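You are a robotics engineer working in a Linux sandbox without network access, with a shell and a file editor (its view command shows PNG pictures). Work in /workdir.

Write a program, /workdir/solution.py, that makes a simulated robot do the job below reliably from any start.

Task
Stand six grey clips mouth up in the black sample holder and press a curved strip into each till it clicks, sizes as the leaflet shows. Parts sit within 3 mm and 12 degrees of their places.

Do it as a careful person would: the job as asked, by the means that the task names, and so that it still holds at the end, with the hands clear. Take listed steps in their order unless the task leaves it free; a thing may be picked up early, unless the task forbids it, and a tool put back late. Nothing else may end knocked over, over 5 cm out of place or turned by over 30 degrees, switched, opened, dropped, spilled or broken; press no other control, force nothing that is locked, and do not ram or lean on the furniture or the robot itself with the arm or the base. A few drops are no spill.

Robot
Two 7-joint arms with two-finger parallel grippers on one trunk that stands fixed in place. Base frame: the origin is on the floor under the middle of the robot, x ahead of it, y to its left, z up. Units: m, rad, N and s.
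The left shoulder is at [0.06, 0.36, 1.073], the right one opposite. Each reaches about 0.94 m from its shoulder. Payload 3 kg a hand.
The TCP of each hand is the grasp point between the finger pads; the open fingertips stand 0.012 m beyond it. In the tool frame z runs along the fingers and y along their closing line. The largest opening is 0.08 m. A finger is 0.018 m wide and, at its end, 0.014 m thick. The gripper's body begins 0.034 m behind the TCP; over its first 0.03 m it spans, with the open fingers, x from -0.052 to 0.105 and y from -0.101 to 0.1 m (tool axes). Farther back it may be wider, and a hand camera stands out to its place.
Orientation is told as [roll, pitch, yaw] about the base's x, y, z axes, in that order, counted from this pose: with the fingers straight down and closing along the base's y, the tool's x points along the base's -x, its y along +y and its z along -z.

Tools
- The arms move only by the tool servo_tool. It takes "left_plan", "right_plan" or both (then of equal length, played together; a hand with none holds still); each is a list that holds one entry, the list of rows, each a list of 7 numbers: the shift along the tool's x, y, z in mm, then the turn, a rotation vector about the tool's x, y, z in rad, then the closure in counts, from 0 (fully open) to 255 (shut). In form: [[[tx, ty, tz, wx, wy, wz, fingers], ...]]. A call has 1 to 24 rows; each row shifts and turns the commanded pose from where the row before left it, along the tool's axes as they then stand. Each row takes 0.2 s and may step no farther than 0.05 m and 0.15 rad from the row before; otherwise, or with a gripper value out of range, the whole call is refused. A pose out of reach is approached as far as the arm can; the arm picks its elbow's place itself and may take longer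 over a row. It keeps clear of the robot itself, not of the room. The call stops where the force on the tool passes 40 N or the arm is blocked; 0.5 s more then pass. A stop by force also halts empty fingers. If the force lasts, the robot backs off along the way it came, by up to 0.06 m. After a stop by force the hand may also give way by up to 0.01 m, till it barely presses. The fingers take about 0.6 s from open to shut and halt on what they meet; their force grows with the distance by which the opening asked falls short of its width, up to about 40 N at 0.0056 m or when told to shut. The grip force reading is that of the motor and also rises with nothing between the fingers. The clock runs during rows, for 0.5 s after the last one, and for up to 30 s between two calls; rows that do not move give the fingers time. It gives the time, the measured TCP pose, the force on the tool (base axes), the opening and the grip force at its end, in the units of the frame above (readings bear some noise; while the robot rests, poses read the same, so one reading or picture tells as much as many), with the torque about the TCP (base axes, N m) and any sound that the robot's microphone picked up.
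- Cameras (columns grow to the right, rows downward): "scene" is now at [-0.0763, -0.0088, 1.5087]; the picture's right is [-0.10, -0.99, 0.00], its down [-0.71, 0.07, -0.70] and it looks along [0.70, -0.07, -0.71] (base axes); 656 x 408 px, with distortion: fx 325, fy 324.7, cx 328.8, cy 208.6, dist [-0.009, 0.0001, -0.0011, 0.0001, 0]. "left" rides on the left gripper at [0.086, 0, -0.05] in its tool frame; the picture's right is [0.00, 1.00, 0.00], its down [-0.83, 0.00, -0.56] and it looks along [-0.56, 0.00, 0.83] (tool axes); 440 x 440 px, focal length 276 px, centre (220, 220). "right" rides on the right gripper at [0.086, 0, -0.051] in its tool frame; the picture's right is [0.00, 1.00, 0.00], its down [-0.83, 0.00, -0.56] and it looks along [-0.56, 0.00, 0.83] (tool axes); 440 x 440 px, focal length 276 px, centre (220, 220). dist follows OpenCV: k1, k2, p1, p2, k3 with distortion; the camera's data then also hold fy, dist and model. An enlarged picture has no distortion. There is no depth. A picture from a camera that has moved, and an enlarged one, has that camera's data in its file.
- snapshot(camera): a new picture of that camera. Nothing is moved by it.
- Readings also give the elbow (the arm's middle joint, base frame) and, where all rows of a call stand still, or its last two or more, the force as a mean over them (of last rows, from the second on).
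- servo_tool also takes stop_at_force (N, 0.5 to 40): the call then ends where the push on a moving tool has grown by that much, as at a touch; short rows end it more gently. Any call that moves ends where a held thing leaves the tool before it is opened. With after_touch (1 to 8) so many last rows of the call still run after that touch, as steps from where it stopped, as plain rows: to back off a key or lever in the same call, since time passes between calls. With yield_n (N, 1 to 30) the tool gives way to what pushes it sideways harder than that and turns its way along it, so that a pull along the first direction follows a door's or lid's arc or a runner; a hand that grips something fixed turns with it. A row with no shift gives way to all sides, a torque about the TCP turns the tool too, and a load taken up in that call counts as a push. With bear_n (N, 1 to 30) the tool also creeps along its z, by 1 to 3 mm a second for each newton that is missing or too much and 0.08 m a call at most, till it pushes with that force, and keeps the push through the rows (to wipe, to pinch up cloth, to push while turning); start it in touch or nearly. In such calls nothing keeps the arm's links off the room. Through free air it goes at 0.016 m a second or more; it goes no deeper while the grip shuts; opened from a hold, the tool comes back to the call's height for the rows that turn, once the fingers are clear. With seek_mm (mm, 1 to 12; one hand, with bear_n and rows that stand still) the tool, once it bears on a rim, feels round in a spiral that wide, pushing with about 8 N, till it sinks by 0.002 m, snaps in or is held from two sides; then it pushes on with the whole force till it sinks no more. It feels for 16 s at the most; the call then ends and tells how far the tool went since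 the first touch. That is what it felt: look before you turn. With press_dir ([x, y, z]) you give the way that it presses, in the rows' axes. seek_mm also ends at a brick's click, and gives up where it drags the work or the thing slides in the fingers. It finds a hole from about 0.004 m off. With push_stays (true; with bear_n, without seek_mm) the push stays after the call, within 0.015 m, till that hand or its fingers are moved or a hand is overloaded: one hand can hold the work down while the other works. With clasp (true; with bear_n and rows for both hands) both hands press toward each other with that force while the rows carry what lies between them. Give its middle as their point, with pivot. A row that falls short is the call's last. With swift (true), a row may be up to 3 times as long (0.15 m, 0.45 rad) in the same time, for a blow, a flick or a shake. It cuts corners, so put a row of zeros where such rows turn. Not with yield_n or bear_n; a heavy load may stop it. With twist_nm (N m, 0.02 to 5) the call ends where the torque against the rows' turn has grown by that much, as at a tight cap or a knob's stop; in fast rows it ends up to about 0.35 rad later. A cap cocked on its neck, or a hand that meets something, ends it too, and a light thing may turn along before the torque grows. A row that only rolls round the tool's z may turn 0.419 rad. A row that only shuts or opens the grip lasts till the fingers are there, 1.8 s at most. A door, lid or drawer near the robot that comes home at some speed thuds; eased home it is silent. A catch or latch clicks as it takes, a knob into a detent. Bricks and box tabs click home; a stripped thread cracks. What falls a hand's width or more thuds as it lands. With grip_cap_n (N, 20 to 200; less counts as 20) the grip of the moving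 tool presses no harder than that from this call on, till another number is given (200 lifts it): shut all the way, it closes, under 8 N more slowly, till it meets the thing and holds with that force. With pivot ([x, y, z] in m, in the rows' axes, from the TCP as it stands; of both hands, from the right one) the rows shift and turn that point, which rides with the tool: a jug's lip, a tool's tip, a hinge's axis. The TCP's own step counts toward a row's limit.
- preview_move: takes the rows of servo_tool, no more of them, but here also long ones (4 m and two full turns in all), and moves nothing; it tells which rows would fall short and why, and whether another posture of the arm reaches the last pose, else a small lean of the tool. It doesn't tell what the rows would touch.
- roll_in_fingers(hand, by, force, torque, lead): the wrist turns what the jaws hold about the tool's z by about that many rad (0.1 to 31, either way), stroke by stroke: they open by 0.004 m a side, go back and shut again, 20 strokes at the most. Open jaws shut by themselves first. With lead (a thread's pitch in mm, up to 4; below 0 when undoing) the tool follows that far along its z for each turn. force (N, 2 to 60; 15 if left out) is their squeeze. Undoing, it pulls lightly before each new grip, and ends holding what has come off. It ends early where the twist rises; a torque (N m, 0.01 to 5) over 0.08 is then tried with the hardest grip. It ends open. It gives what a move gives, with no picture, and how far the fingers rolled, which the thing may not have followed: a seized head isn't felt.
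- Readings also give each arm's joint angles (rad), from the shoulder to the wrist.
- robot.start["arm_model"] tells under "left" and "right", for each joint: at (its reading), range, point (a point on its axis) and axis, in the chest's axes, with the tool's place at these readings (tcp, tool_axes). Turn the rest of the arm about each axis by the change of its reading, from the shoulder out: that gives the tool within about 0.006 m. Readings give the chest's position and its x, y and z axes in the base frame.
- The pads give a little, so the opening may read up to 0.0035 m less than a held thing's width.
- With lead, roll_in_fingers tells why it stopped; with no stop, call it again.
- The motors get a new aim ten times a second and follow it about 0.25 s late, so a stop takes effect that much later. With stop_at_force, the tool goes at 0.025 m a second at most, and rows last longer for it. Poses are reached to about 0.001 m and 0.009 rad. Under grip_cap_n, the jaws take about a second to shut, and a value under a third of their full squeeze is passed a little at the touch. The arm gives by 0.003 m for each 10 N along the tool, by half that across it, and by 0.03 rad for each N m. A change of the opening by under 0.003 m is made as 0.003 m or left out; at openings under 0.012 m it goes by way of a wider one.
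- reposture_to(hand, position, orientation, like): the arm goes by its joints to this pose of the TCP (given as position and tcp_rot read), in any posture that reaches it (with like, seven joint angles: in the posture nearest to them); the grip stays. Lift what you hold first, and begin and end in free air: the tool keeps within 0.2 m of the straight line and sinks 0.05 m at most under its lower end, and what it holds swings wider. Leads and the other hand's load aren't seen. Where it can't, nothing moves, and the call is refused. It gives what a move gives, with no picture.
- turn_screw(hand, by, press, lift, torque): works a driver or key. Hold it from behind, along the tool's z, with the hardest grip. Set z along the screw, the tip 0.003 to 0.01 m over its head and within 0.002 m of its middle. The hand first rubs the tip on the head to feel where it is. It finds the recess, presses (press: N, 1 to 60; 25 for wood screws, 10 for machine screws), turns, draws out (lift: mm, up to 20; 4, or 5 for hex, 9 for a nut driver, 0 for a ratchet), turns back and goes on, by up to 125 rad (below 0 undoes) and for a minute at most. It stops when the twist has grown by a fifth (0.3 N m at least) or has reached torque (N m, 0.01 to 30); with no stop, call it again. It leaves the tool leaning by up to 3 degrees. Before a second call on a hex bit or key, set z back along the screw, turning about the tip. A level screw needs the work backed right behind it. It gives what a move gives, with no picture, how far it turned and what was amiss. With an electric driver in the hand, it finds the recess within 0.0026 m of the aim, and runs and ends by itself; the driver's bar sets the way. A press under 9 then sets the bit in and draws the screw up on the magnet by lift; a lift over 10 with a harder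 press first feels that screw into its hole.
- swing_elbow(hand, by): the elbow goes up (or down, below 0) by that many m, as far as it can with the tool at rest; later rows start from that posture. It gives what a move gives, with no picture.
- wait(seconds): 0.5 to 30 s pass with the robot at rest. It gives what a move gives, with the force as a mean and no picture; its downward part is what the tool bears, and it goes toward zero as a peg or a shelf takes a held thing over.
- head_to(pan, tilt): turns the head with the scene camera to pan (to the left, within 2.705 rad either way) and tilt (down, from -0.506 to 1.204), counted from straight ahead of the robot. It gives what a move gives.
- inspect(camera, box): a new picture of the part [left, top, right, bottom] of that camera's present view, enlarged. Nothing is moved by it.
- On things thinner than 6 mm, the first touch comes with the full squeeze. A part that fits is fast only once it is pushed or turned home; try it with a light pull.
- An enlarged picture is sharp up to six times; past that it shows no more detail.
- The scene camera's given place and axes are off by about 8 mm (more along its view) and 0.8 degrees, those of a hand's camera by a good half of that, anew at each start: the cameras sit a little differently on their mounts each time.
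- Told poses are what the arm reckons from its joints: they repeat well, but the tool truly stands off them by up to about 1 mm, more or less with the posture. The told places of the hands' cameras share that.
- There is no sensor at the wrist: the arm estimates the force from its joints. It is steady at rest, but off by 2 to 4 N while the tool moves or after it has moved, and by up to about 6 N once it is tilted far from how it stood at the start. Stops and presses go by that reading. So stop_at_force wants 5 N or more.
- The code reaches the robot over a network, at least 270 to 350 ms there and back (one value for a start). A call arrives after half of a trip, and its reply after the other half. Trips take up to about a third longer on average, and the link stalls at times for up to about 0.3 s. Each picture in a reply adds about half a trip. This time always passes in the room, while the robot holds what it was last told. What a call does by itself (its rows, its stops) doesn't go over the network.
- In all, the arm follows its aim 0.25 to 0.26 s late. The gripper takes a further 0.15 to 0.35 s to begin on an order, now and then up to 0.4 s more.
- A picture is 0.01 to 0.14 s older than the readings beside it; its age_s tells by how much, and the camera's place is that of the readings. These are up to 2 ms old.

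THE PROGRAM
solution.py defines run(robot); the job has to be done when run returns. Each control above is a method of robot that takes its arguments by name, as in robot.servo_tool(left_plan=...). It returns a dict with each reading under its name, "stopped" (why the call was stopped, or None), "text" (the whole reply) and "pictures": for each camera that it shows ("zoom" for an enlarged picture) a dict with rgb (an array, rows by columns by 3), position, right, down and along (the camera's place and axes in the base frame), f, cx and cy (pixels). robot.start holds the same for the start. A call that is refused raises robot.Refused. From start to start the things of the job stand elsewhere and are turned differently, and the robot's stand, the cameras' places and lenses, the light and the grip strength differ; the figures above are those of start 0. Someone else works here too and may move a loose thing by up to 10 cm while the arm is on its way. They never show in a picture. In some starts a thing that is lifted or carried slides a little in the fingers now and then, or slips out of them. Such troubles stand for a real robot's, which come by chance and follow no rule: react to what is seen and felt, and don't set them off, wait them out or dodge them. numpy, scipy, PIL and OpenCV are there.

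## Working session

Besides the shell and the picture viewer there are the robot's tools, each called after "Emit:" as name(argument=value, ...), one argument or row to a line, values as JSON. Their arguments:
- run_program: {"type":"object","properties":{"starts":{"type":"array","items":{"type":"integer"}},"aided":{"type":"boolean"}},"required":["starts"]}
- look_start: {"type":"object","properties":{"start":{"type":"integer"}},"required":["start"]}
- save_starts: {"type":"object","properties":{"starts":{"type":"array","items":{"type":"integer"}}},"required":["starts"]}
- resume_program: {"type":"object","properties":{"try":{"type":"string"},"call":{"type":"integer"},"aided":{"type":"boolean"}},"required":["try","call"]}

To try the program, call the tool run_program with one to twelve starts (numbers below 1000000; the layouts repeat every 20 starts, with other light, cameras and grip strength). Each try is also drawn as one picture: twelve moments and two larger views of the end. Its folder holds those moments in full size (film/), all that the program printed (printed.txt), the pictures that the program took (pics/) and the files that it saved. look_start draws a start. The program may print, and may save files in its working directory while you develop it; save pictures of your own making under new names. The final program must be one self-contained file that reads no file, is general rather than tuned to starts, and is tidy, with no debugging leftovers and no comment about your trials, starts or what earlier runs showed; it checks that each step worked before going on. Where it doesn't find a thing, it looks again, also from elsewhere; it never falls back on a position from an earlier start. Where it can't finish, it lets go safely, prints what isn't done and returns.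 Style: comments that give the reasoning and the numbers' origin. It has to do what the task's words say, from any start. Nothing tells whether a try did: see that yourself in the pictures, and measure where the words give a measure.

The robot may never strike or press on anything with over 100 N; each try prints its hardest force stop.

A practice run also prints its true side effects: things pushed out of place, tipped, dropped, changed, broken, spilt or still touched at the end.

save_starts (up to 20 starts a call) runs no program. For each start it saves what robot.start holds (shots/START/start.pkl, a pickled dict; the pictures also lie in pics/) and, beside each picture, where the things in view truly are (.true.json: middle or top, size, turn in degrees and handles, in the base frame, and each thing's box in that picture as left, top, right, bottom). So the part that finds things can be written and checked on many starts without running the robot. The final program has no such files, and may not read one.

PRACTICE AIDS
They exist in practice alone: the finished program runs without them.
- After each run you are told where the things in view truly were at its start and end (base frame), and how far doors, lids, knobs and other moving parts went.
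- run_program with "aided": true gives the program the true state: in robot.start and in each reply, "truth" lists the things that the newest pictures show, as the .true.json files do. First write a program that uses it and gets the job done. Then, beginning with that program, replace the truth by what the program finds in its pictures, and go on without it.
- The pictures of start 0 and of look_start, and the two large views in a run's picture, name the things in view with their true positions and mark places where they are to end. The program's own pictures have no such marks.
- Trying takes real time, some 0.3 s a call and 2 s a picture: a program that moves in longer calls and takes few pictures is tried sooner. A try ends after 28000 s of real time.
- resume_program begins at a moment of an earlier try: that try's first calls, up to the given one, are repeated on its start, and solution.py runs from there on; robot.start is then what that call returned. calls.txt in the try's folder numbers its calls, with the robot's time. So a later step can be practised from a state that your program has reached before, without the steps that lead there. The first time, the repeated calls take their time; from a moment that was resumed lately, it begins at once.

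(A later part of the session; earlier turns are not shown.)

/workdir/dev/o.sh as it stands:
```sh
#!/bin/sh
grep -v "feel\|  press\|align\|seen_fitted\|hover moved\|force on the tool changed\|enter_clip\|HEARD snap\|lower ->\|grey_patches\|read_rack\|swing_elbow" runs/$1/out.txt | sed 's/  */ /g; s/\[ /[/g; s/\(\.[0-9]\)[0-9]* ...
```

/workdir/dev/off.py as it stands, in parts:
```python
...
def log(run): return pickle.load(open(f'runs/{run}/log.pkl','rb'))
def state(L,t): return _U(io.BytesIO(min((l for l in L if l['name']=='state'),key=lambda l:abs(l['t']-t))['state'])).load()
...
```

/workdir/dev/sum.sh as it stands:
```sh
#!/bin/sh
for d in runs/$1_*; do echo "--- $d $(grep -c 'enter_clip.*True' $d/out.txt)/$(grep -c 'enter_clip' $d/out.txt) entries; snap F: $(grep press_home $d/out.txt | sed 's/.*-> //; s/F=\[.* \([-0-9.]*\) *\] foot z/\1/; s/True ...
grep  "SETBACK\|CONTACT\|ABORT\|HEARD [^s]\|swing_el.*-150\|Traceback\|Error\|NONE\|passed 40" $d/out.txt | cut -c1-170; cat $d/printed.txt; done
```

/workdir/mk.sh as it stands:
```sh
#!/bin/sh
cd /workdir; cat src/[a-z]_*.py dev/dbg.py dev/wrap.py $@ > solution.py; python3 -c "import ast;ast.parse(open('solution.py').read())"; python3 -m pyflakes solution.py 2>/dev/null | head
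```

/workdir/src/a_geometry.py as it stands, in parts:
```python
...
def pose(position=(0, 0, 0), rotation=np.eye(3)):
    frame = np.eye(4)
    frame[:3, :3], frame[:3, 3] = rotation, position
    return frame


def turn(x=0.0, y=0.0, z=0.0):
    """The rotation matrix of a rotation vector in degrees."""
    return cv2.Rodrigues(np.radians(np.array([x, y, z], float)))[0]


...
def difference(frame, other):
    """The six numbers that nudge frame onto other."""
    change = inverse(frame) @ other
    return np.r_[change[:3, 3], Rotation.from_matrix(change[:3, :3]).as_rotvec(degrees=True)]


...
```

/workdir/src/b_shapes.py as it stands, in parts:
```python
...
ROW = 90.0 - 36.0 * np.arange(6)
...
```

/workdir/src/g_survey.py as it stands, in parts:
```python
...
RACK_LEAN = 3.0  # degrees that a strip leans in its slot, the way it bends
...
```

Emit:
run_program(
  starts=[100,101,102,103,104,105],
)

```text
start 100: the program ran to its end; ended at 687 s after 478 calls; force stops 0; side effects: none; picture: runs/053_start100/film.png
truly, at the start (base frame, m): upright grey clip middle [0.615, -0.061, 0.747], turned -35.0 degrees; upright grey clip middle [0.778, -0.183, 0.747], turned 175.0 degrees; upright grey clip middle [0.77, -0.33, 0.747], turned 154.0 degrees; upright grey clip middle [0.723, -0.235, 0.755], turned 146.0 degrees; upright grey clip middle [0.599, -0.03, 0.747], turned -23.0 degrees; upright grey clip middle [0.577, -0.065, 0.747], turned 138.0 degrees; short sample strip middle [0.812, -0.254, 0.762], turned -90.0 degrees; short sample strip middle [0.812, -0.146, 0.762], turned -90.0 degrees; medium sample strip middle [0.817, -0.29, 0.765], turned -90.0 degrees; medium sample strip middle [0.817, -0.182, 0.765], turned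 -90.0 degrees; long sample strip middle [0.825, -0.11, 0.768], turned -90.0 degrees; long sample strip middle [0.825, -0.218, 0.768], turned -90.0 degrees; white sample box lid middle [0.595, 0.155, 0.741], turned to 0.0 degrees (shut 90.0, open 0.0); white sample box lid flap middle [0.595, 0.059, 0.741], turned to 0.0 degrees (shut 90.0, open 0.0); white sample box right lid wing middle [0.48, 0.152, 0.741], turned to 0.0 degrees (shut 90.0, open 0.0); white sample box back wall middle [0.595, 0.256, 0.741], turned to -0.0 degrees (shut 90.0, open 0.0)
truly, at the end (base frame, m): upright grey clip middle [0.711, -0.182, 0.755], turned -90.0 degrees; upright grey clip middle [0.71, -0.146, 0.755], turned -90.0 degrees; upright grey clip middle [0.711, -0.218, 0.755], turned -90.0 degrees; upright grey clip middle [0.71, -0.11, 0.755], turned -90.0 degrees; upright grey clip middle [0.711, -0.29, 0.755], turned -90.0 degrees; upright grey clip middle [0.711, -0.254, 0.755], turned -90.0 degrees; short sample strip middle [0.716, -0.146, 0.766], turned -90.0 degrees; short sample strip middle [0.716, -0.11, 0.766], turned -90.0 degrees; medium sample strip middle [0.725, -0.218, 0.768], turned -90.0 degrees; medium sample strip middle [0.725, -0.182, 0.768], turned -90.0 degrees; long sample strip middle [0.733, -0.29, 0.77], turned -90.0 degrees; long sample strip middle [0.733, -0.254, 0.77], turned -90.0 degrees; leaflet middle [0.944, -0.23, 0.873], turned -90.0 degrees; white sample box right front ear middle [0.469, 0.469, 0.741], turned to -0.0 degrees (shut 90.0, open 0.0); white sample box right side middle [0.469, 0.362, 0.741], turned to 0.0 degrees (shut 90.0, open 0.0); white sample box lid flap middle [0.595, 0.059, 0.741], turned to 0.0 degrees (shut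 90.0, open 0.0)
truly, parts that move: white sample box lid turns from 90 (shut) to 0 (open) degrees: 0 at the start, 0 to 0 on the way, 0 at the end; white sample box lid flap turns from 90 (shut) to 0 (open) degrees: 0 at the start, 0 to 0 on the way, 0 at the end; white sample box right lid wing turns from 90 (shut) to 0 (open) degrees: 0 at the start, 0 to 0 on the way, 0 at the end; white sample box back wall turns from 90 (shut) to 0 (open) degrees: -0 at the start, -0 to -0 on the way, -0 at the end; white sample box right front ear turns from 90 (shut) to 0 (open) degrees: -0 at the start, -0 to -0 on the way, -0 at the end; white sample box right side turns from 90 (shut) to 0 (open) degrees: 0 at the start, 0 to 0 on the way, 0 at the end; white sample box right back ear turns from 90 (shut) to 0 (open) degrees: 0 at the start, 0 to 0 on the way, 0 at the end; white sample box front wall turns from 90 (shut) to 0 (open) degrees: -0 at the start, -0 to -0 on the way, -0 at the end

start 101: the program ran to its end; ended at 665 s after 506 calls; force stops 0; side effects: none; picture: runs/053_start101/film.png
truly, at the start (base frame, m): upright grey clip middle [0.608, -0.306, 0.747], turned 47.0 degrees; upright grey clip middle [0.682, -0.133, 0.747], turned 25.0 degrees; upright grey clip middle [0.481, -0.199, 0.747], turned 143.0 degrees; upright grey clip middle [0.667, -0.252, 0.747], turned -56.0 degrees; upright grey clip middle [0.68, 0.046, 0.747], turned -153.0 degrees; upright grey clip middle [0.548, -0.111, 0.747], turned -151.0 degrees; short sample strip middle [0.712, -0.154, 0.762], turned -90.0 degrees; short sample strip middle [0.712, -0.046, 0.762], turned -90.0 degrees; medium sample strip middle [0.717, -0.19, 0.765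], turned -90.0 degrees; medium sample strip middle [0.717, -0.082, 0.765], turned -90.0 degrees; long sample strip middle [0.725, -0.01, 0.768], turned -90.0 degrees; long sample strip middle [0.725, -0.118, 0.768], turned -90.0 degrees; ink pad middle [0.41, -0.598, 0.828], turned -180.0 degrees; leaflet middle [0.844, -0.13, 0.873], turned -90.0 degrees; white sample box lid flap middle [0.495, 0.16, 0.741], turned to 0.0 degrees (shut 90.0, open 0.0); white sample box left lid wing middle [0.61, 0.253, 0.741], turned to 0.0 degrees (shut 90.0, open 0.0)
truly, at the end (base frame, m): upright grey clip middle [0.611, -0.189, 0.755], turned -90.0 degrees; upright grey clip middle [0.61, -0.046, 0.755], turned -90.0 degrees; upright grey clip middle [0.611, -0.154, 0.755], turned -90.0 degrees; upright grey clip middle [0.611, -0.118, 0.755], turned -90.0 degrees; upright grey clip middle [0.61, -0.01, 0.755], turned -90.0 degrees; upright grey clip middle [0.611, -0.082, 0.755], turned -90.0 degrees; short sample strip middle [0.616, -0.046, 0.766], turned -90.0 degrees; short sample strip middle [0.617, -0.01, 0.766], turned -89.0 degrees; medium sample strip middle [0.625, -0.118, 0.768], turned -90.0 degrees; medium sample strip middle [0.625, -0.082, 0.768], turned -90.0 degrees; long sample strip middle [0.633, -0.189, 0.77], turned -90.0 degrees; long sample strip middle [0.633, -0.154, 0.77], turned -90.0 degrees; leaflet middle [0.844, -0.13, 0.873], turned -90.0 degrees; white sample box right side middle [0.369, 0.462, 0.741], turned to 0.0 degrees (shut 90.0, open 0.0); white sample box lid flap middle [0.495, 0.16, 0.741], turned to 0.0 degrees (shut 90.0, open 0.0); white sample box right back ear middle [0.369, 0.357, 0.741], turned to 0.0 degrees (shut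 90.0, open 0.0)
truly, parts that move: white sample box lid flap turns from 90 (shut) to 0 (open) degrees: 0 at the start, 0 to 0 on the way, 0 at the end; white sample box left lid wing turns from 90 (shut) to 0 (open) degrees: 0 at the start, 0 to 0 on the way, 0 at the end; white sample box right side turns from 90 (shut) to 0 (open) degrees: 0 at the start, 0 to 0 on the way, 0 at the end; white sample box right back ear turns from 90 (shut) to 0 (open) degrees: 0 at the start, 0 to 0 on the way, 0 at the end; white sample box back wall turns from 90 (shut) to 0 (open) degrees: -0 at the start, -0 to -0 on the way, -0 at the end

start 102: the program ran to its end; ended at 885 s after 670 calls; force stops 0; side effects: none; picture: runs/053_start102/film.png
truly, at the start (base frame, m): upright grey clip middle [0.579, 0.019, 0.747], turned 180.0 degrees; upright grey clip middle [0.575, -0.317, 0.747], turned -142.0 degrees; upright grey clip middle [0.711, -0.371, 0.747], turned 24.0 degrees; upright grey clip middle [0.691, -0.057, 0.742], turned -90.0 degrees; upright grey clip middle [0.691, -0.139, 0.742], turned 74.0 degrees; upright grey clip middle [0.714, -0.16, 0.747], turned 38.0 degrees; short sample strip middle [0.762, -0.204, 0.762], turned -90.0 degrees; short sample strip middle [0.762, -0.096, 0.762], turned -90.0 degrees; medium sample strip middle [0.767, -0.24, 0.765], turned -90.0 degrees; medium sample strip middle [0.767, -0.132, 0.765], turned -90.0 degrees; long sample strip middle [0.775, -0.06, 0.768], turned -90.0 degrees; long sample strip middle [0.775, -0.168, 0.768], turned -90.0 degrees; white sample box lid middle [0.545, 0.206, 0.741], turned to 0.0 degrees (shut 90.0, open 0.0); white sample box right lid wing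 middle [0.429, 0.203, 0.741], turned to 0.0 degrees (shut 90.0, open 0.0); white sample box lid flap middle [0.545, 0.11, 0.741], turned to 0.0 degrees (shut 90.0, open 0.0); ink pad middle [0.46, -0.648, 0.828], turned -180.0 degrees
truly, at the end (base frame, m): upright grey clip middle [0.66, -0.06, 0.755], turned -90.0 degrees; upright grey clip middle [0.661, -0.131, 0.755], turned -90.0 degrees; upright grey clip middle [0.661, -0.168, 0.755], turned -90.0 degrees; upright grey clip middle [0.661, -0.204, 0.755], turned -90.0 degrees; upright grey clip middle [0.661, -0.239, 0.755], turned -90.0 degrees; upright grey clip middle [0.661, -0.096, 0.755], turned -90.0 degrees; short sample strip middle [0.669, -0.096, 0.765], turned -90.0 degrees; short sample strip middle [0.666, -0.06, 0.766], turned -90.0 degrees; medium sample strip middle [0.675, -0.168, 0.768], turned -89.0 degrees; medium sample strip middle [0.675, -0.131, 0.768], turned -90.0 degrees; long sample strip middle [0.683, -0.239, 0.77], turned -89.0 degrees; long sample strip middle [0.683, -0.204, 0.77], turned -90.0 degrees; leaflet middle [0.899, -0.182, 0.873], turned -90.0 degrees; white sample box right side middle [0.419, 0.412, 0.741], turned to 0.0 degrees (shut 90.0, open 0.0); white sample box lid flap middle [0.545, 0.11, 0.741], turned to 0.0 degrees (shut 90.0, open 0.0); white sample box right front ear middle [0.419, 0.519, 0.741], turned to -0.0 degrees (shut 90.0, open 0.0)
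truly, parts that move: white sample box lid turns from 90 (shut) to 0 (open) degrees: 0 at the start, 0 to 0 on the way, 0 at the end; white sample box right lid wing turns from 90 (shut) to 0 (open) degrees: 0 at the start, 0 to 0 on the way, 0 at the end; white sample box lid flap turns from 90 (shut) to 0 (open) degrees: 0 at the start, 0 to 0 on the way, 0 at the end; white sample box right side turns from 90 (shut) to 0 (open) degrees: 0 at the start, 0 to 0 on the way, 0 at the end; white sample box right front ear turns from 90 (shut) to 0 (open) degrees: -0 at the start, -0 to -0 on the way, -0 at the end; white sample box right back ear turns from 90 (shut) to 0 (open) degrees: 0 at the start, 0 to 0 on the way, 0 at the end; white sample box left lid wing turns from 90 (shut) to 0 (open) degrees: 0 at the start, 0 to 0 on the way, 0 at the end

start 103: the program ran to its end; ended at 1290 s after 893 calls; force stops 0; side effects: none; picture: runs/053_start103/film.png
truly, at the start (base frame, m): upright grey clip middle [0.76, -0.111, 0.747], turned 128.0 degrees; upright grey clip middle [0.742, 0.03, 0.747], turned 104.0 degrees; upright grey clip middle [0.588, -0.142, 0.747], turned -149.0 degrees; upright grey clip middle [0.637, 0.043, 0.747], turned -107.0 degrees; upright grey clip middle [0.664, -0.252, 0.747], turned -57.0 degrees; upright grey clip middle [0.8, -0.24, 0.747], turned 100.0 degrees; short sample strip middle [0.812, -0.154, 0.762], turned -90.0 degrees; short sample strip middle [0.812, -0.046, 0.762], turned -90.0 degrees; medium sample strip middle [0.817, -0.19, 0.765], turned -90.0 degrees; medium sample strip middle [0.817, -0.082, 0.765], turned -90.0 degrees; long sample strip middle [0.825, -0.01, 0.768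], turned -90.0 degrees; long sample strip middle [0.825, -0.118, 0.768], turned -90.0 degrees; white sample box lid flap middle [0.595, 0.16, 0.741], turned to 0.0 degrees (shut 90.0, open 0.0); white sample box right lid wing middle [0.479, 0.253, 0.741], turned to 0.0 degrees (shut 90.0, open 0.0); white sample box lid middle [0.595, 0.256, 0.741], turned to 0.0 degrees (shut 90.0, open 0.0); ink pad middle [0.51, -0.598, 0.828], turned -180.0 degrees
truly, at the end (base frame, m): upright grey clip middle [0.71, -0.19, 0.755], turned -90.0 degrees; upright grey clip middle [0.711, -0.01, 0.755], turned -90.0 degrees; upright grey clip middle [0.711, -0.081, 0.755], turned -90.0 degrees; upright grey clip middle [0.71, -0.046, 0.755], turned -90.0 degrees; upright grey clip middle [0.711, -0.118, 0.755], turned -90.0 degrees; upright grey clip middle [0.711, -0.154, 0.755], turned -90.0 degrees; short sample strip middle [0.716, -0.046, 0.766], turned -89.0 degrees; short sample strip middle [0.719, -0.01, 0.765], turned -90.0 degrees; medium sample strip middle [0.725, -0.118, 0.768], turned -89.0 degrees; medium sample strip middle [0.725, -0.081, 0.768], turned -90.0 degrees; long sample strip middle [0.833, -0.009, 0.763], turned -86.0 degrees; long sample strip middle [0.733, -0.153, 0.77], turned -88.0 degrees; leaflet middle [0.944, -0.13, 0.873], turned -90.0 degrees; white sample box lid flap middle [0.595, 0.16, 0.741], turned to 0.0 degrees (shut 90.0, open 0.0); white sample box right side middle [0.469, 0.462, 0.741], turned to 0.0 degrees (shut 90.0, open 0.0); white sample box right back ear middle [0.469, 0.357, 0.741], turned to 0.0 degrees (shut 90.0, open 0.0)
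truly, parts that move: white sample box lid flap turns from 90 (shut) to 0 (open) degrees: 0 at the start, 0 to 0 on the way, 0 at the end; white sample box right lid wing turns from 90 (shut) to 0 (open) degrees: 0 at the start, 0 to 0 on the way, 0 at the end; white sample box lid turns from 90 (shut) to 0 (open) degrees: 0 at the start, 0 to 0 on the way, 0 at the end; white sample box right side turns from 90 (shut) to 0 (open) degrees: 0 at the start, 0 to 0 on the way, 0 at the end; white sample box right back ear turns from 90 (shut) to 0 (open) degrees: 0 at the start, 0 to 0 on the way, 0 at the end; white sample box right front ear turns from 90 (shut) to 0 (open) degrees: -0 at the start, -0 to -0 on the way, -0 at the end; white sample box left lid wing turns from 90 (shut) to 0 (open) degrees: 0 at the start, 0 to 0 on the way, 0 at the end

start 104: the program ran to its end; ended at 735 s after 510 calls; force stops 0; side effects: none; picture: runs/053_start104/film.png
truly, at the start (base frame, m): upright grey clip middle [0.657, 0.008, 0.747], turned 92.0 degrees; upright grey clip middle [0.468, -0.144, 0.747], turned -61.0 degrees; upright grey clip middle [0.594, -0.322, 0.747], turned -75.0 degrees; upright grey clip middle [0.655, -0.259, 0.747], turned -169.0 degrees; upright grey clip middle [0.623, 0.022, 0.748], turned 27.0 degrees; short sample strip middle [0.712, -0.154, 0.762], turned -90.0 degrees; short sample strip middle [0.712, -0.046, 0.762], turned -90.0 degrees; medium sample strip middle [0.717, -0.19, 0.765], turned -90.0 degrees; medium sample strip middle [0.717, -0.082, 0.765], turned -90.0 degrees; long sample strip middle [0.725, -0.01, 0.768], turned -90.0 degrees; long sample strip middle [0.725, -0.118, 0.768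], turned -90.0 degrees; ink pad middle [0.41, -0.598, 0.828], turned 180.0 degrees; yellow packet middle [0.7, 0.252, 0.75], turned -85.0 degrees; white sample box left lid wing middle [0.61, 0.252, 0.741], turned to 0.0 degrees (shut 90.0, open 0.0); white sample box lid flap middle [0.495, 0.159, 0.741], turned to 0.0 degrees (shut 90.0, open 0.0); orange packet middle [0.7, 0.34, 0.75], turned -94.0 degrees
truly, at the end (base frame, m): upright grey clip middle [0.611, -0.154, 0.755], turned -90.0 degrees; upright grey clip middle [0.61, -0.01, 0.755], turned -90.0 degrees; upright grey clip middle [0.61, -0.046, 0.755], turned -90.0 degrees; upright grey clip middle [0.611, -0.118, 0.755], turned -90.0 degrees; upright grey clip middle [0.611, -0.082, 0.755], turned -90.0 degrees; upright grey clip middle [0.611, -0.19, 0.755], turned -90.0 degrees; short sample strip middle [0.616, -0.046, 0.766], turned -90.0 degrees; short sample strip middle [0.616, -0.01, 0.766], turned -90.0 degrees; medium sample strip middle [0.625, -0.117, 0.768], turned -89.0 degrees; medium sample strip middle [0.625, -0.082, 0.768], turned -90.0 degrees; long sample strip middle [0.633, -0.19, 0.77], turned -89.0 degrees; long sample strip middle [0.633, -0.154, 0.77], turned -90.0 degrees; leaflet middle [0.844, -0.13, 0.873], turned -90.0 degrees; white sample box lid flap middle [0.495, 0.159, 0.741], turned to 0.0 degrees (shut 90.0, open 0.0); white sample box right side middle [0.369, 0.462, 0.741], turned to 0.0 degrees (shut 90.0, open 0.0); white sample box right back ear middle [0.37, 0.356, 0.741], turned to 0.0 degrees (shut 90.0, open 0.0)
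truly, parts that move: white sample box left lid wing turns from 90 (shut) to 0 (open) degrees: 0 at the start, 0 to 0 on the way, 0 at the end; white sample box lid flap turns from 90 (shut) to 0 (open) degrees: 0 at the start, 0 to 0 on the way, 0 at the end; white sample box right side turns from 90 (shut) to 0 (open) degrees: 0 at the start, 0 to 0 on the way, 0 at the end; white sample box right back ear turns from 90 (shut) to 0 (open) degrees: 0 at the start, 0 to 0 on the way, 0 at the end; white sample box back wall turns from 90 (shut) to 0 (open) degrees: -0 at the start, -0 to -0 on the way, -0 at the end; white sample box right front ear turns from 90 (shut) to 0 (open) degrees: -0 at the start, -0 to -0 on the way, -0 at the end; white sample box lid turns from 90 (shut) to 0 (open) degrees: 0 at the start, 0 to 0 on the way, 0 at the end; white sample box right lid wing turns from 90 (shut) to 0 (open) degrees: 0 at the start, 0 to 0 on the way, 0 at the end

start 105: the program ran to its end; ended at 667 s after 471 calls; force stops 0; side effects: none; picture: runs/053_start105/film.png
truly, at the start (base frame, m): upright grey clip middle [0.62, -0.087, 0.747], turned -73.0 degrees; upright grey clip middle [0.575, -0.157, 0.755], turned 78.0 degrees; upright grey clip middle [0.604, 0.061, 0.747], turned -5.0 degrees; upright grey clip middle [0.575, -0.104, 0.755], turned 147.0 degrees; upright grey clip middle [0.642, -0.313, 0.747], turned 100.0 degrees; upright grey clip middle [0.428, 0.009, 0.747], turned 79.0 degrees; short sample strip middle [0.662, -0.154, 0.762], turned -90.0 degrees; short sample strip middle [0.662, -0.046, 0.762], turned -90.0 degrees; medium sample strip middle [0.667, -0.19, 0.765], turned -90.0 degrees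; medium sample strip middle [0.667, -0.082, 0.765], turned -90.0 degrees; long sample strip middle [0.675, -0.01, 0.768], turned -90.0 degrees; long sample strip middle [0.675, -0.118, 0.768], turned -90.0 degrees; white sample box lid flap middle [0.445, 0.159, 0.741], turned to 0.0 degrees (shut 90.0, open 0.0); white sample box left lid wing middle [0.56, 0.252, 0.741], turned to 0.0 degrees (shut 90.0, open 0.0); yellow packet middle [0.65, 0.252, 0.75], turned -85.0 degrees; white sample box lid middle [0.445, 0.255, 0.741], turned to 0.0 degrees (shut 90.0, open 0.0)
truly, at the end (base frame, m): upright grey clip middle [0.561, -0.082, 0.755], turned -90.0 degrees; upright grey clip middle [0.56, -0.046, 0.755], turned -90.0 degrees; upright grey clip middle [0.561, -0.19, 0.755], turned -90.0 degrees; upright grey clip middle [0.56, -0.01, 0.755], turned -90.0 degrees; upright grey clip middle [0.561, -0.154, 0.755], turned -90.0 degrees; upright grey clip middle [0.561, -0.118, 0.755], turned -90.0 degrees; short sample strip middle [0.566, -0.046, 0.766], turned -90.0 degrees; short sample strip middle [0.566, -0.01, 0.766], turned -89.0 degrees; medium sample strip middle [0.575, -0.118, 0.768], turned -89.0 degrees; medium sample strip middle [0.575, -0.082, 0.768], turned -90.0 degrees; long sample strip middle [0.582, -0.19, 0.77], turned -89.0 degrees; long sample strip middle [0.583, -0.154, 0.77], turned -90.0 degrees; leaflet middle [0.794, -0.13, 0.873], turned -90.0 degrees; white sample box middle [0.445, 0.462, 0.741], turned -180.0 degrees; white sample box back wall middle [0.445, 0.356, 0.741], turned to -0.0 degrees (shut 90.0, open 0.0); white sample box right side middle [0.319, 0.462, 0.741], turned to 0.0 degrees (shut 90.0, open 0.0)
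truly, parts that move: white sample box lid flap turns from 90 (shut) to 0 (open) degrees: 0 at the start, 0 to 0 on the way, 0 at the end; white sample box left lid wing turns from 90 (shut) to 0 (open) degrees: 0 at the start, 0 to 0 on the way, 0 at the end; white sample box lid turns from 90 (shut) to 0 (open) degrees: 0 at the start, 0 to 0 on the way, 0 at the end; white sample box back wall turns from 90 (shut) to 0 (open) degrees: -0 at the start, -0 to -0 on the way, -0 at the end; white sample box right side turns from 90 (shut) to 0 (open) degrees: 0 at the start, 0 to 0 on the way, 0 at the end; white sample box right back ear turns from 90 (shut) to 0 (open) degrees: 0 at the start, 0 to 0 on the way, 0 at the end; white sample box right lid wing turns from 90 (shut) to 0 (open) degrees: 0 at the start, 0 to 0 on the way, 0 at the end
```

```bash
cd /workdir; dev/sum.sh 053; dev/o.sh 053_start103 200 | awk '$1>600' | head -120
```

```text
--- runs/053_start100 6/6 entries; snap F: 26.2 1.0 |21.3 1.0 |-0.6 2.3 | 1.7 |12.5 1.4 |-1.1 2.1 |
--- runs/053_start101 6/6 entries; snap F: 18.2 1.6 |27.3 1.5 |14.7 1.5 |10.6 1.4 |0.4 1.3 |-0.1 2.7 |
--- runs/053_start102 6/7 entries; snap F: 28.4 0.5 |23.1 1.3 |10.3 1.6 |13.8 1.5 |14.3 1.4 |8.7 1.4 |
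 318.6 SETBACK the clip is no longer where it was q 0.4
 401.2 SETBACK the right arm was stopped: stopped in row 24 (right hand): the held thing left the tool; the commanded pose is now the measured one q 0.86
 416.7 next_move -> clip at [ 611.09 -188.22  742.24] up=[0. 1. 0.] yaw=-34 slack 3.0: NONE (0.2s)
--- runs/053_start103 5/5 entries; snap F: 26.7 1.5 |18.6 1.2 |7.3 1.5 |9.9 1.5 |4.1 1.9 |
 175.4 SETBACK the right arm was stopped: stopped in row 7 (right hand): the held thing left the tool; the commanded pose is now the measured one q 0.91
 378.4 SETBACK the right arm was stopped: stopped in row 24 (right hand): the held thing left the tool; the commanded pose is now the measured one q 0.9
 755.8 SETBACK there is no free way for the hand q 0.95
 802.9 SETBACK there is no free way for the hand q 0.96
 847.8 SETBACK the long strip is no longer where it was q 0.36
 871.7 SETBACK the long strip is no longer where it was q 0.34
 894.8 SETBACK the long strip is no longer where it was q 0.4
 919.0 SETBACK the long strip is no longer where it was q 0.3
 942.4 SETBACK the long strip is no longer where it was q 0.35
 978.5 SETBACK no long strip is found that the hand can take q 0.08/-202 rival 0 n=2
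1125.6 SETBACK no long strip is found that the hand can take q 0.39/-138 rival 0 n=3
1289.3 SETBACK no long strip is found that the hand can take q 0.34/-189 rival 0 n=3
1289.3 ABORT setbacks
--- runs/053_start104 6/6 entries; snap F:  1.3 |32.1 0.4 |10.9 1.7 |14.9 1.5 |10.8 1.9 |9.7 1.6 |
--- runs/053_start105 6/6 entries; snap F: 12.6 2.4 |23.2 1.2 |-0.3 1.6 |-0.3 1.7 |-0.2 1.8 |7.7 1.1 |
 602.4 == STEP medium strip 2
 602.4 next_move -> medium strip at [815.9 -82.7 765.6] up=[-0.0 -0. 1. ] yaw=0 slack 0.0: w=7.4 pick [808.7 -82.7 774. 0.0 -5. -0. ] to GOAL (0.1s)
 616.7 pick -> q=0.9 [815.7 -81.2 765.6] w=6.7 dev [-0.0 0. -0.2 0. -0.0 0. ]
 616.7 carry medium strip tip height 48 legs [3, 1] (0.0s)
 624.1 carry medium strip tip height 48 legs [3, 1] (0.0s)
 644.7 press_home -> True F=[0.2 -3.2 7.3] foot z 1.5 (0.0s)
 648.9 == STEP medium strip 3
 648.9 next_move -> medium strip at [816.1 -190.7 765.6] up=[-0.0 -0. 1. ] yaw=0 slack 0.0: w=7.4 pick [808.8 -190.7 773.1 0.0 3. -0. ] to GOAL (0.0s)
 662.7 pick -> q=1.0 [815.0 -189.3 765.6] w=6.7 dev [0.3 0. 0.4 0. 0.1 0. ]
 662.7 carry medium strip tip height 47 legs [3, 1] (0.0s)
 670.0 carry medium strip tip height 46 legs [3, 1] (0.0s)
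 690.0 press_home -> True F=[-3.4 -1. 9.9] foot z 1.5 (0.0s)
 694.3 == STEP long strip 4
 694.3 next_move -> long strip at [823.4 -118.7 769.4] up=[-0.0 -0. 1. ] yaw=0 slack 0.0: w=7.4 pick [808.7 -118.7 773.1 0.0 3. -0. ] to GOAL (0.0s)
 708.1 pick -> q=0.9 [823.1 -117.2 769.4] w=7.4 dev [-0.1 0. -0.0 0. -0. 0. ]
 708.1 carry long strip tip height 57 legs [3, 1] (0.0s)
 718.4 carry long strip tip height 47 legs [3, 1] (0.0s)
 736.4 press_home -> True F=[-0.8 0.2 4.1] foot z 1.9 (0.0s)
 740.7 == STEP long strip 5
 740.7 unreachable [712. -190. 869. 0. -8. 0.]
 740.7 unreachable [713. -190. 869. 0. 0. 0.]
 740.7 next_move -> long strip at [823.2 -10.7 769.4] up=[-0.0 -0. 1. ] yaw=0 slack 0.0: w=7.4 pick [808.6 -10.7 774.2 0.0 -13. -0. ] to GOAL (0.1s)
 755.8 pick -> q=0.9 [822.4 -9.1 769.4] w=6.7 dev [0.6 0. -0.0 0. 0.1 0. ]
 755.8 carry long strip tip height 78 legs [3, 2] (0.2s)
 755.8 unreachable [696. -190. 789. 0. -16. -0.]
 755.8 SETBACK there is no free way for the hand q 0.9
 757.7 carry long strip tip height 49 legs [3, 1] (0.0s)
 766.3 STOP right [807.5 -9.7 773.8] [2.4 -0.3 -0.9] it sank and bears again, or is held from two sides; the commande
 766.3 SEEK foot [94.7 0.0 -2.3] F [2.4 -0.3 -0.9] stance [-0.5 1.0 -8.1 0.0 -0.1 0.1] | ['stopped', 'text', 'time', 'the right tool went since the first touch', 'chest position', 'chest axes', 'head 
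 774.1 SHORT by [-0.6 -0.4 0.6 -0. -6.5 0.1] want [807.5 -9.7 803.8 0.1 0. 0. ] [0.4, 1.4, 0.0, 0.4, -0.0, 1.1, 0.4]
 776.8 == STEP long strip 5
 785.1 read_row -> [('l', 0.9), ('s', 0.2), ('s', 0.1), ('s', 0.2), ('s', 0.1), ('m', 0.1)] (2.7s)
 785.1 unreachable [712. -190. 869. 0. -8. 0.]
 785.1 unreachable [713. -190. 869. 0. 0. 0.]
 785.1 next_move -> long strip at [823.2 -10.7 769.4] up=[-0.0 -0. 1. ] yaw=0 slack 1.5: w=7.4 pick [808.6 -10.7 774.2 0.0 -13. -0. ] to GOAL (0.1s)
 802.9 pick -> q=0.9 [822.7 -9.7 769.4] w=6.7 dev [0.4 0. 0.3 0. 0.1 0. ]
 802.9 carry long strip tip height 78 legs [3, 2] (0.1s)
 802.9 unreachable [697. -190. 789. 0. -16. -0.]
 802.9 SETBACK there is no free way for the hand q 0.9
 804.8 carry long strip tip height 49 legs [3, 1] (0.0s)
 815.7 STOP right [810.1 -10.7 781.6] [-0.8 1.1 1.6] it sank and bears again, or is held from two sides; the commande
 815.7 SEEK foot [96.6 -1.1 5.8] F [-0.8 1.1 1.6] stance [1.8 0.0 -0.4 0. 0.8 -0.2] | ['stopped', 'text', 'time', 'the right tool went since the first touch', 'chest position', 'chest axes', 'head pan
 823.6 SHORT by [-2.5 -1.4 -0.1 0.1 -6.5 -0.2] want [810.1 -10.7 811.6 0.0 0. 0. ] [0.4, 1.3, 0.0, 0.5, -0.0, 1.1, 0.4]
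 826.2 == STEP long strip 5
 834.9 read_row -> [('l', 0.7), ('s', 0.1), ('s', 0.1), ('s', 0.1), ('s', 0.1), ('s', 0.1)] (4.0s)
 834.9 unreachable [712. -190. 869. 0. -8. 0.]
 834.9 unreachable [713. -190. 869. 0. 0. 0.]
 834.9 next_move -> long strip at [823.2 -10.7 769.4] up=[-0.0 -0. 1. ] yaw=0 slack 3.0: w=7.4 pick [808.6 -10.7 774.2 0.0 -13. -0. ] to GOAL (0.2s)
 847.8 SETBACK the long strip is no longer where it was q 0.3
 851.6 == STEP long strip 5
 859.4 read_row -> [('l', 0.7), ('s', 0.2), ('s', 0.1), ('s', 0.1), ('s', 0.1), ('m', 0.1)] (4.1s)
 859.4 unreachable [712. -190. 869. 0. -8. 0.]
 859.4 unreachable [713. -190. 869. 0. 0. 0.]
 859.4 next_move -> long strip at [823.2 -10.7 769.4] up=[-0.0 -0. 1. ] yaw=0 slack 4.5: w=7.4 pick [808.6 -10.7 774.2 0.0 -13. -0. ] to GOAL (0.1s)
 871.7 SETBACK the long strip is no longer where it was q 0.3
 875.2 == STEP long strip 5
 883.1 read_row -> [('l', 0.7), ('s', 0.2), ('s', 0.1), ('m', 0.2), ('s', 0.1), ('s', 0.1)] (3.7s)
 883.1 unreachable [712. -190. 869. 0. -8. 0.]
 883.1 unreachable [713. -190. 869. 0. 0. 0.]
 883.1 next_move -> long strip at [823.2 -10.7 769.4] up=[-0.0 -0. 1. ] yaw=0 slack 4.5: w=7.4 pick [808.6 -10.7 774.2 0.0 -13. -0. ] to GOAL (0.2s)
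 894.8 SETBACK the long strip is no longer where it was q 0.4
 898.6 == STEP long strip 5
 906.4 read_row -> [('l', 0.7), ('s', 0.2), ('s', 0.1), ('s', 0.1), ('s', 0.2), ('s', 0.1)] (4.2s)
 906.4 unreachable [712. -190. 869. 0. -8. 0.]
 906.4 unreachable [713. -190. 869. 0. 0. 0.]
 906.4 next_move -> long strip at [823.2 -10.7 769.4] up=[-0.0 -0. 1. ] yaw=0 slack 4.5: w=7.4 pick [808.6 -10.7 774.2 0.0 -13. -0. ] to GOAL (0.2s)
 919.0 SETBACK the long strip is no longer where it was q 0.3
 922.5 == STEP long strip 5
 930.4 read_row -> [('l', 0.7), ('s', 0.2), ('s', 0.1), ('s', 0.1), ('s', 0.1), ('s', 0.1)] (4.0s)
 930.4 unreachable [712. -190. 869. 0. -8. 0.]
 930.4 unreachable [713. -190. 869. 0. 0. 0.]
 930.4 next_move -> long strip at [823.2 -10.7 769.4] up=[-0.0 -0. 1. ] yaw=0 slack 4.5: w=7.4 pick [808.6 -10.7 774.2 0.0 -13. -0. ] to GOAL (0.2s)
 942.4 SETBACK the long strip is no longer where it was q 0.3
 946.1 == STEP long strip 5
 954.1 read_row -> [('m', 0.7), ('s', 0.2), ('s', 0.1), ('s', 0.1), ('s', 0.1), ('s', 0.1)] (4.0s)
 978.5 SETBACK no long strip is found that the hand can take q 0.0/-202 rival 0 n=2
 978.5 == STEP long strip 5
 991.5 read_row -> [('s', 0.2), ('s', 0.2), ('s', 0.2), ('s', 0.1), ('s', 0.1)] (2.7s)
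1057.1 examine -> [753.9 -57.0 744.3] => None q=nothing n=3 (64.7s)
1125.6 examine -> [754.0 -97.9 744.3] => None q=nothing n=3 (68.3s)
1125.6 SETBACK no long strip is found that the hand can take q 0.3/-138 rival 0 n=3
1125.6 == STEP long strip 5
1163.7 read_row -> [('s', 0.2), ('s', 0.1), ('s', 0.2), ('s', 0.2), ('s', 0.2)] (2.5s)
1222.8 examine -> [753.7 -57.8 744.3] => None q=nothing n=3 (58.0s)
1289.3 examine -> [754.0 -98.6 744.3] => None q=nothing n=3 (55.7s)
1289.3 SETBACK no long strip is found that the hand can take q 0.3/-189 rival 0 n=3
1289.3 ABORT setbacks
1289.3 END
```

```bash
cd /workdir; python3 dev/show.py runs/053_start103 4 t826:850 | tail -3; cat dev/off.py; cat dev/res.py; grep -n "SEEK" runs/053_start103/out.txt | cut -c1-600
```

```text
13
# offline helpers: exec(open('dev/off.py').read())
import glob,pickle,io,base64,time
for f in sorted(glob.glob('src/[a-z]_*.py')): exec(open(f).read())
np.set_printoptions(precision=2,suppress=True,linewidth=200)
class _U(pickle.Unpickler):
    def persistent_load(self,k): return SHAPES[k[1]] if k[0]=='shape' else None if k[0]=='robot' else globals()[k[1]]
def log(run): return pickle.load(open(f'runs/{run}/log.pkl','rb'))
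def state(L,t): return _U(io.BytesIO(min((l for l in L if l['name']=='state'),key=lambda l:abs(l['t']-t))['state'])).load()
def pic(l):
    p=Picture.__new__(Picture); p.told,p.frame,p.focal,p.centre,p.rgb,p.blockers,p.maps=l["told"],l['frame'],l['focal'],l['centre'],l['rgb'].astype(np.float32),l['blockers'],{}; p.known=NOTHING; return p
# usage: res.py run time [extra files]: builds a solution.py that goes on from the state saved at that time
import sys,pickle,base64,subprocess,re
run,t=sys.argv[1],float(sys.argv[2])
S=min((l for l in pickle.load(open(f'runs/{run}/log.pkl','rb')) if l['name']=='state'),key=lambda l:abs(l['t']-t))
open('/tmp/state.py','w').write(f'''
STATE={base64.b64encode(S['state'])!r}
_jinit=Job.__init__
def _ji(self,robot): self.__dict__.update(load_state(robot,STATE).__dict__); self.worker.__dict__.update(); NOW['t']={S['t']}
Job.__init__=_ji
Job.prepare=lambda self:None
''')
subprocess.run(['./mk.sh','/tmp/state.py',*sys.argv[3:]])
print('state at',S['t'])
L=open(f'runs/{run}/calls.txt').read().split('\n')
for l in L:
    m=re.search(r'([\d.]+) s',l)
    if m and abs(float(m.group(1))-S['t'])<2.5: print(l[:120])
51: 230.1 SEEK  foot [-0.34 -0.35 -0.26] F [ 0.2  1.  -0.4] stance [-0.43 -0.3  -5.1  -0.61 -0.29 -0.17] |  ['stopped', 'text', 'time', 'the right tool went since the first touch', 'chest position', 'chest axes', 'head pan, tilt', 'stopped in row 2 (right hand)', 'pictures']
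83: 300.4 SEEK  foot [-1.19 -0.43  0.1 ] F [0.9 1.6 1.2] stance [-1.35  0.56 -5.2  -0.39 -0.47 -0.  ] |  ['stopped', 'text', 'time', 'the right tool went since the first touch', 'chest position', 'chest axes', 'head pan, tilt', 'stopped in row 2 (right hand)', 'pictures']
100: 349.6 SEEK  foot [-0.6  -0.32 -0.03] F [ 0.7 -0.8 -0.8] stance [-0.89  0.51 -4.4   0.15 -0.77  0.4 ] |  ['stopped', 'text', 'time', 'the right tool went since the first touch', 'chest position', 'chest axes', 'head pan, tilt', 'stopped in row 2 (right hand)', 'pictures']
149: 499.3 SEEK  foot [-0.94 -0.38 -0.06] F [ 2.5  0.2 -0.6] stance [-0.14  0.58 -5.1  -0.37 -0.6   0.13] |  ['stopped', 'text', 'time', 'the right tool went since the first touch', 'chest position', 'chest axes', 'head pan, tilt', 'stopped in row 2 (right hand)', 'pictures']
302: 766.3 SEEK  foot [94.75  0.06 -2.31] F [ 2.4 -0.3 -0.9] stance [-0.58  1.07 -8.1   0.05 -0.11  0.11] |  ['stopped', 'text', 'time', 'the right tool went since the first touch', 'chest position', 'chest axes', 'head pan, tilt', 'stopped in row 2 (right hand)', 'pictures']
321: 815.7 SEEK  foot [96.69 -1.15  5.84] F [-0.8  1.1  1.6] stance [ 1.82  0.07 -0.4   0.    0.8  -0.28] |  ['stopped', 'text', 'time', 'the right tool went since the first touch', 'chest position', 'chest axes', 'head pan, tilt', 'stopped in row 2 (right hand)', 'pictures']
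```

View /workdir/pics/m.png

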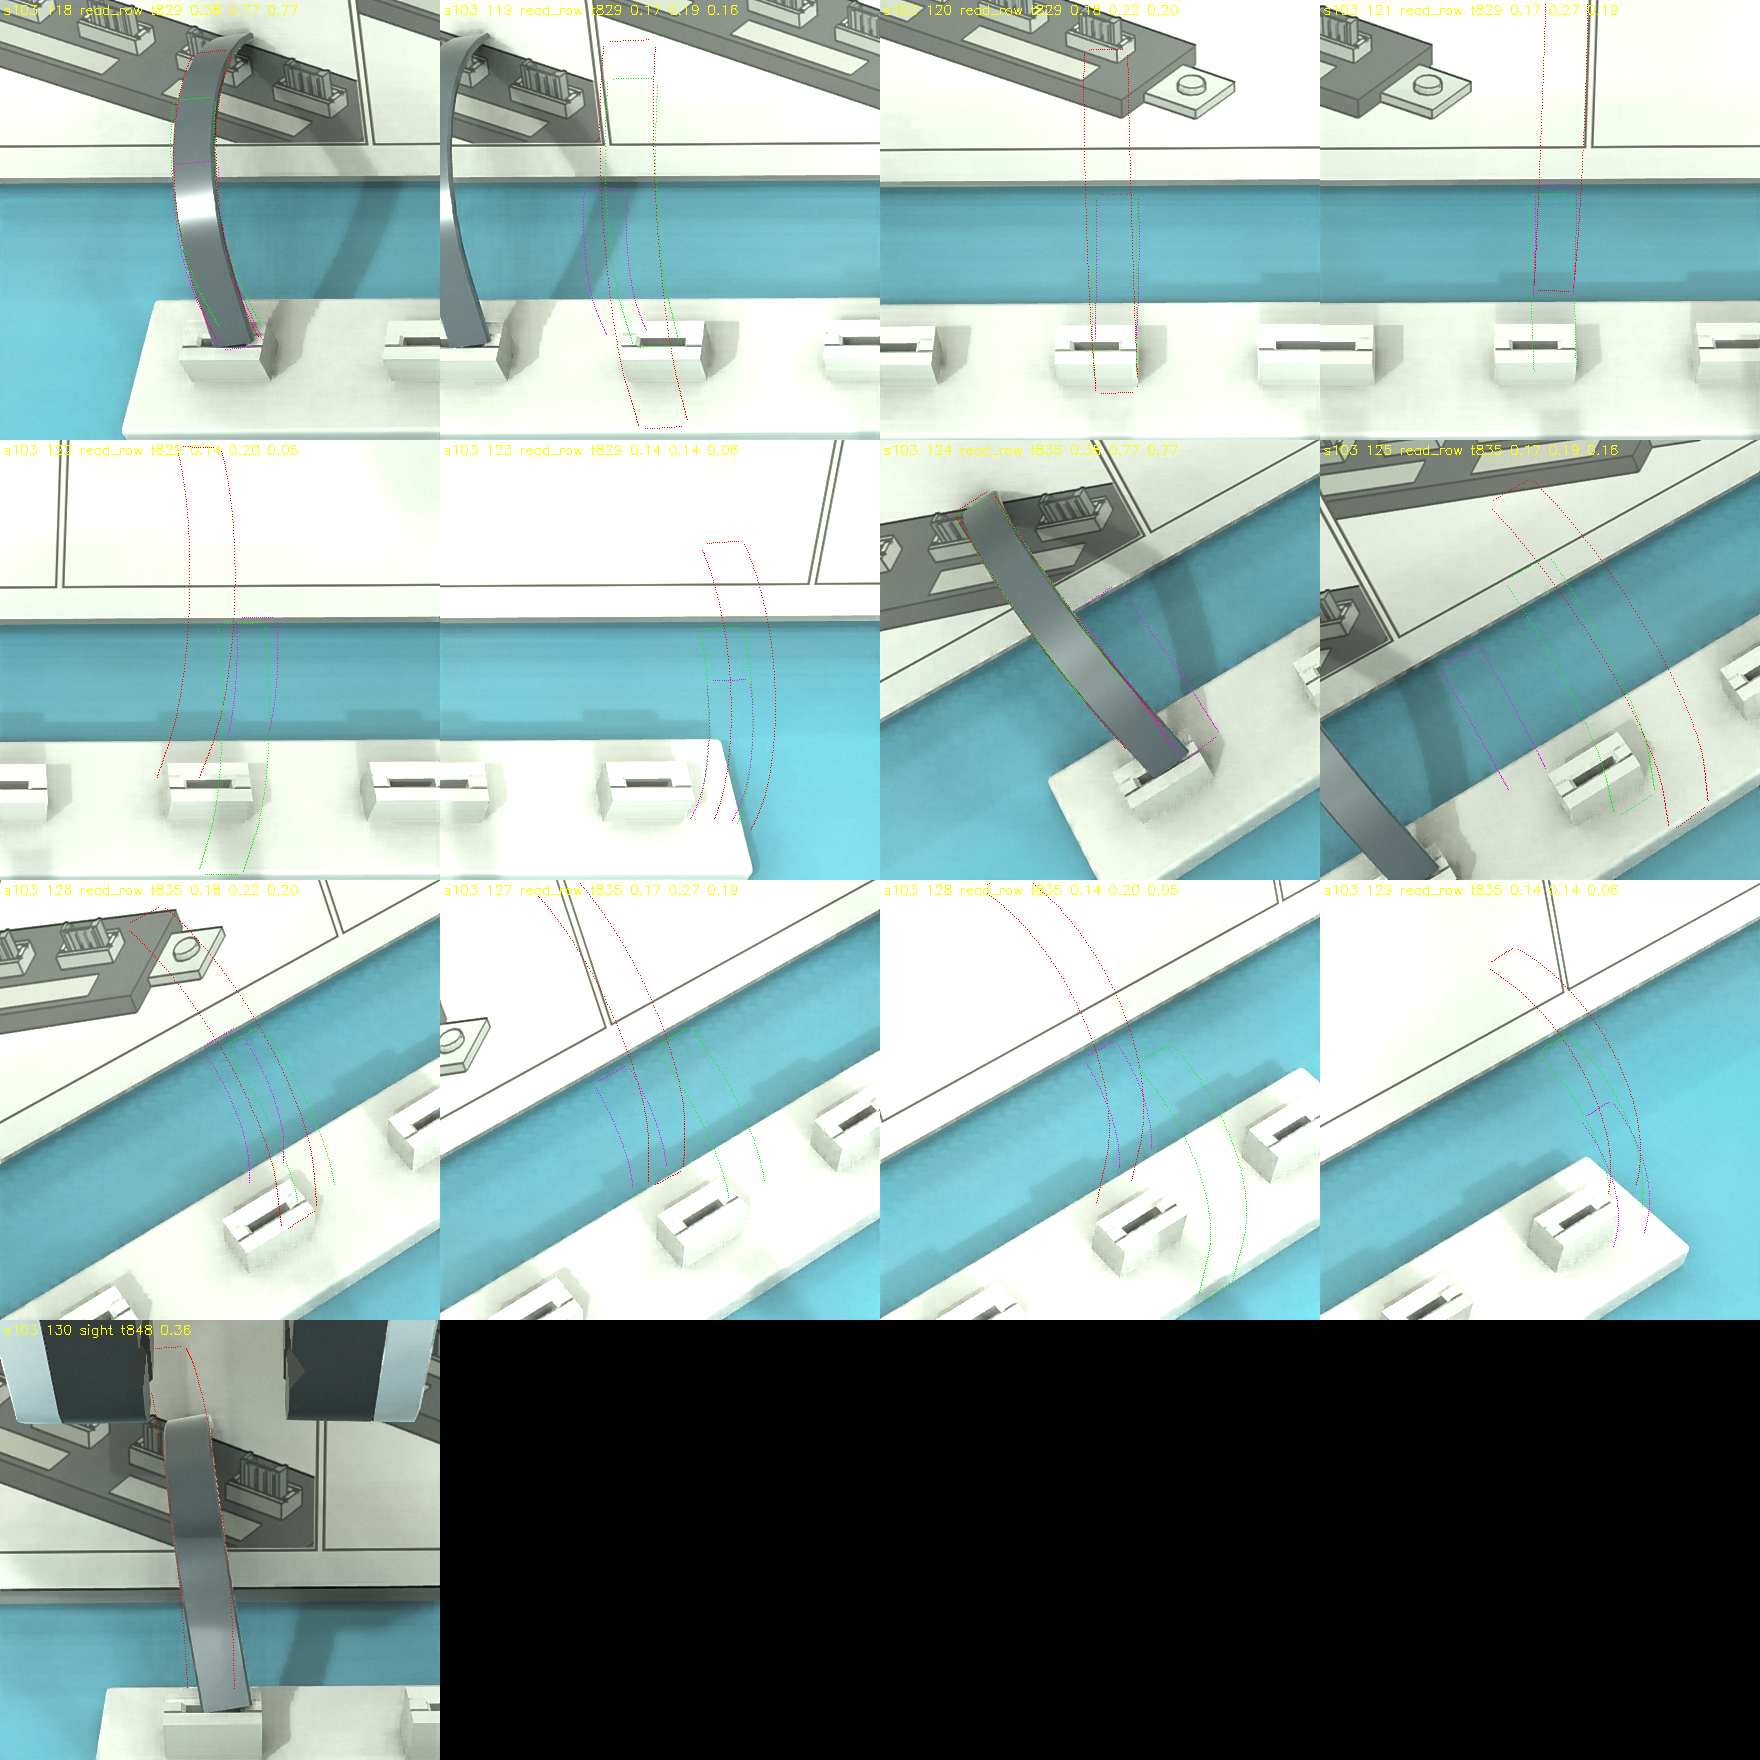

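```bash
cd /workdir; cat > /tmp/t.py <<'E'
exec(open('dev/off.py').read())
import itertools
for run in ['053_start10%d'%i for i in range(6)]:
    L=log(run); B=state(L,1e9).bench
    R=[l for l in L if l['name']=='read_row']
    slots=[B.strip_rack @ pose([0, y, 0], turn(y=RACK_LEAN)) for y in ROW]
    for l in R:
        if not l['fits']: continue
        qs=[float(x) for x in l['text'].split()]
        k=int(np.argmax(qs)); f=l['fits'][k][1]
        s=min(slots,key=lambda s:np.linalg.norm((s-f)[:3,3]))
        d=difference(s,f)
        if qs[k]>0.6 and np.linalg.norm(d[:3])<40 and R.index(l)%12<6: print(run,int(l['t']),l['fits'][k][0][0],qs[k],d)
E
python3 /tmp/t.py | head -60
```

```text
053_start100 17 l 0.95 [-0.69  0.17  1.84 -0.04  0.11 -0.12]Traceback (most recent call last):
  File "/tmp/t.py", line 13, in <module>
    if qs[k]>0.6 and np.linalg.norm(d[:3])<40 and R.index(l)%12<6: print(run,int(l['t']),l['fits'][k][0][0],qs[k],d)
                                                  ~~~~~~~^^^
ValueError: The truth value of an array with more than one element is ambiguous. Use a.any() or a.all()
```

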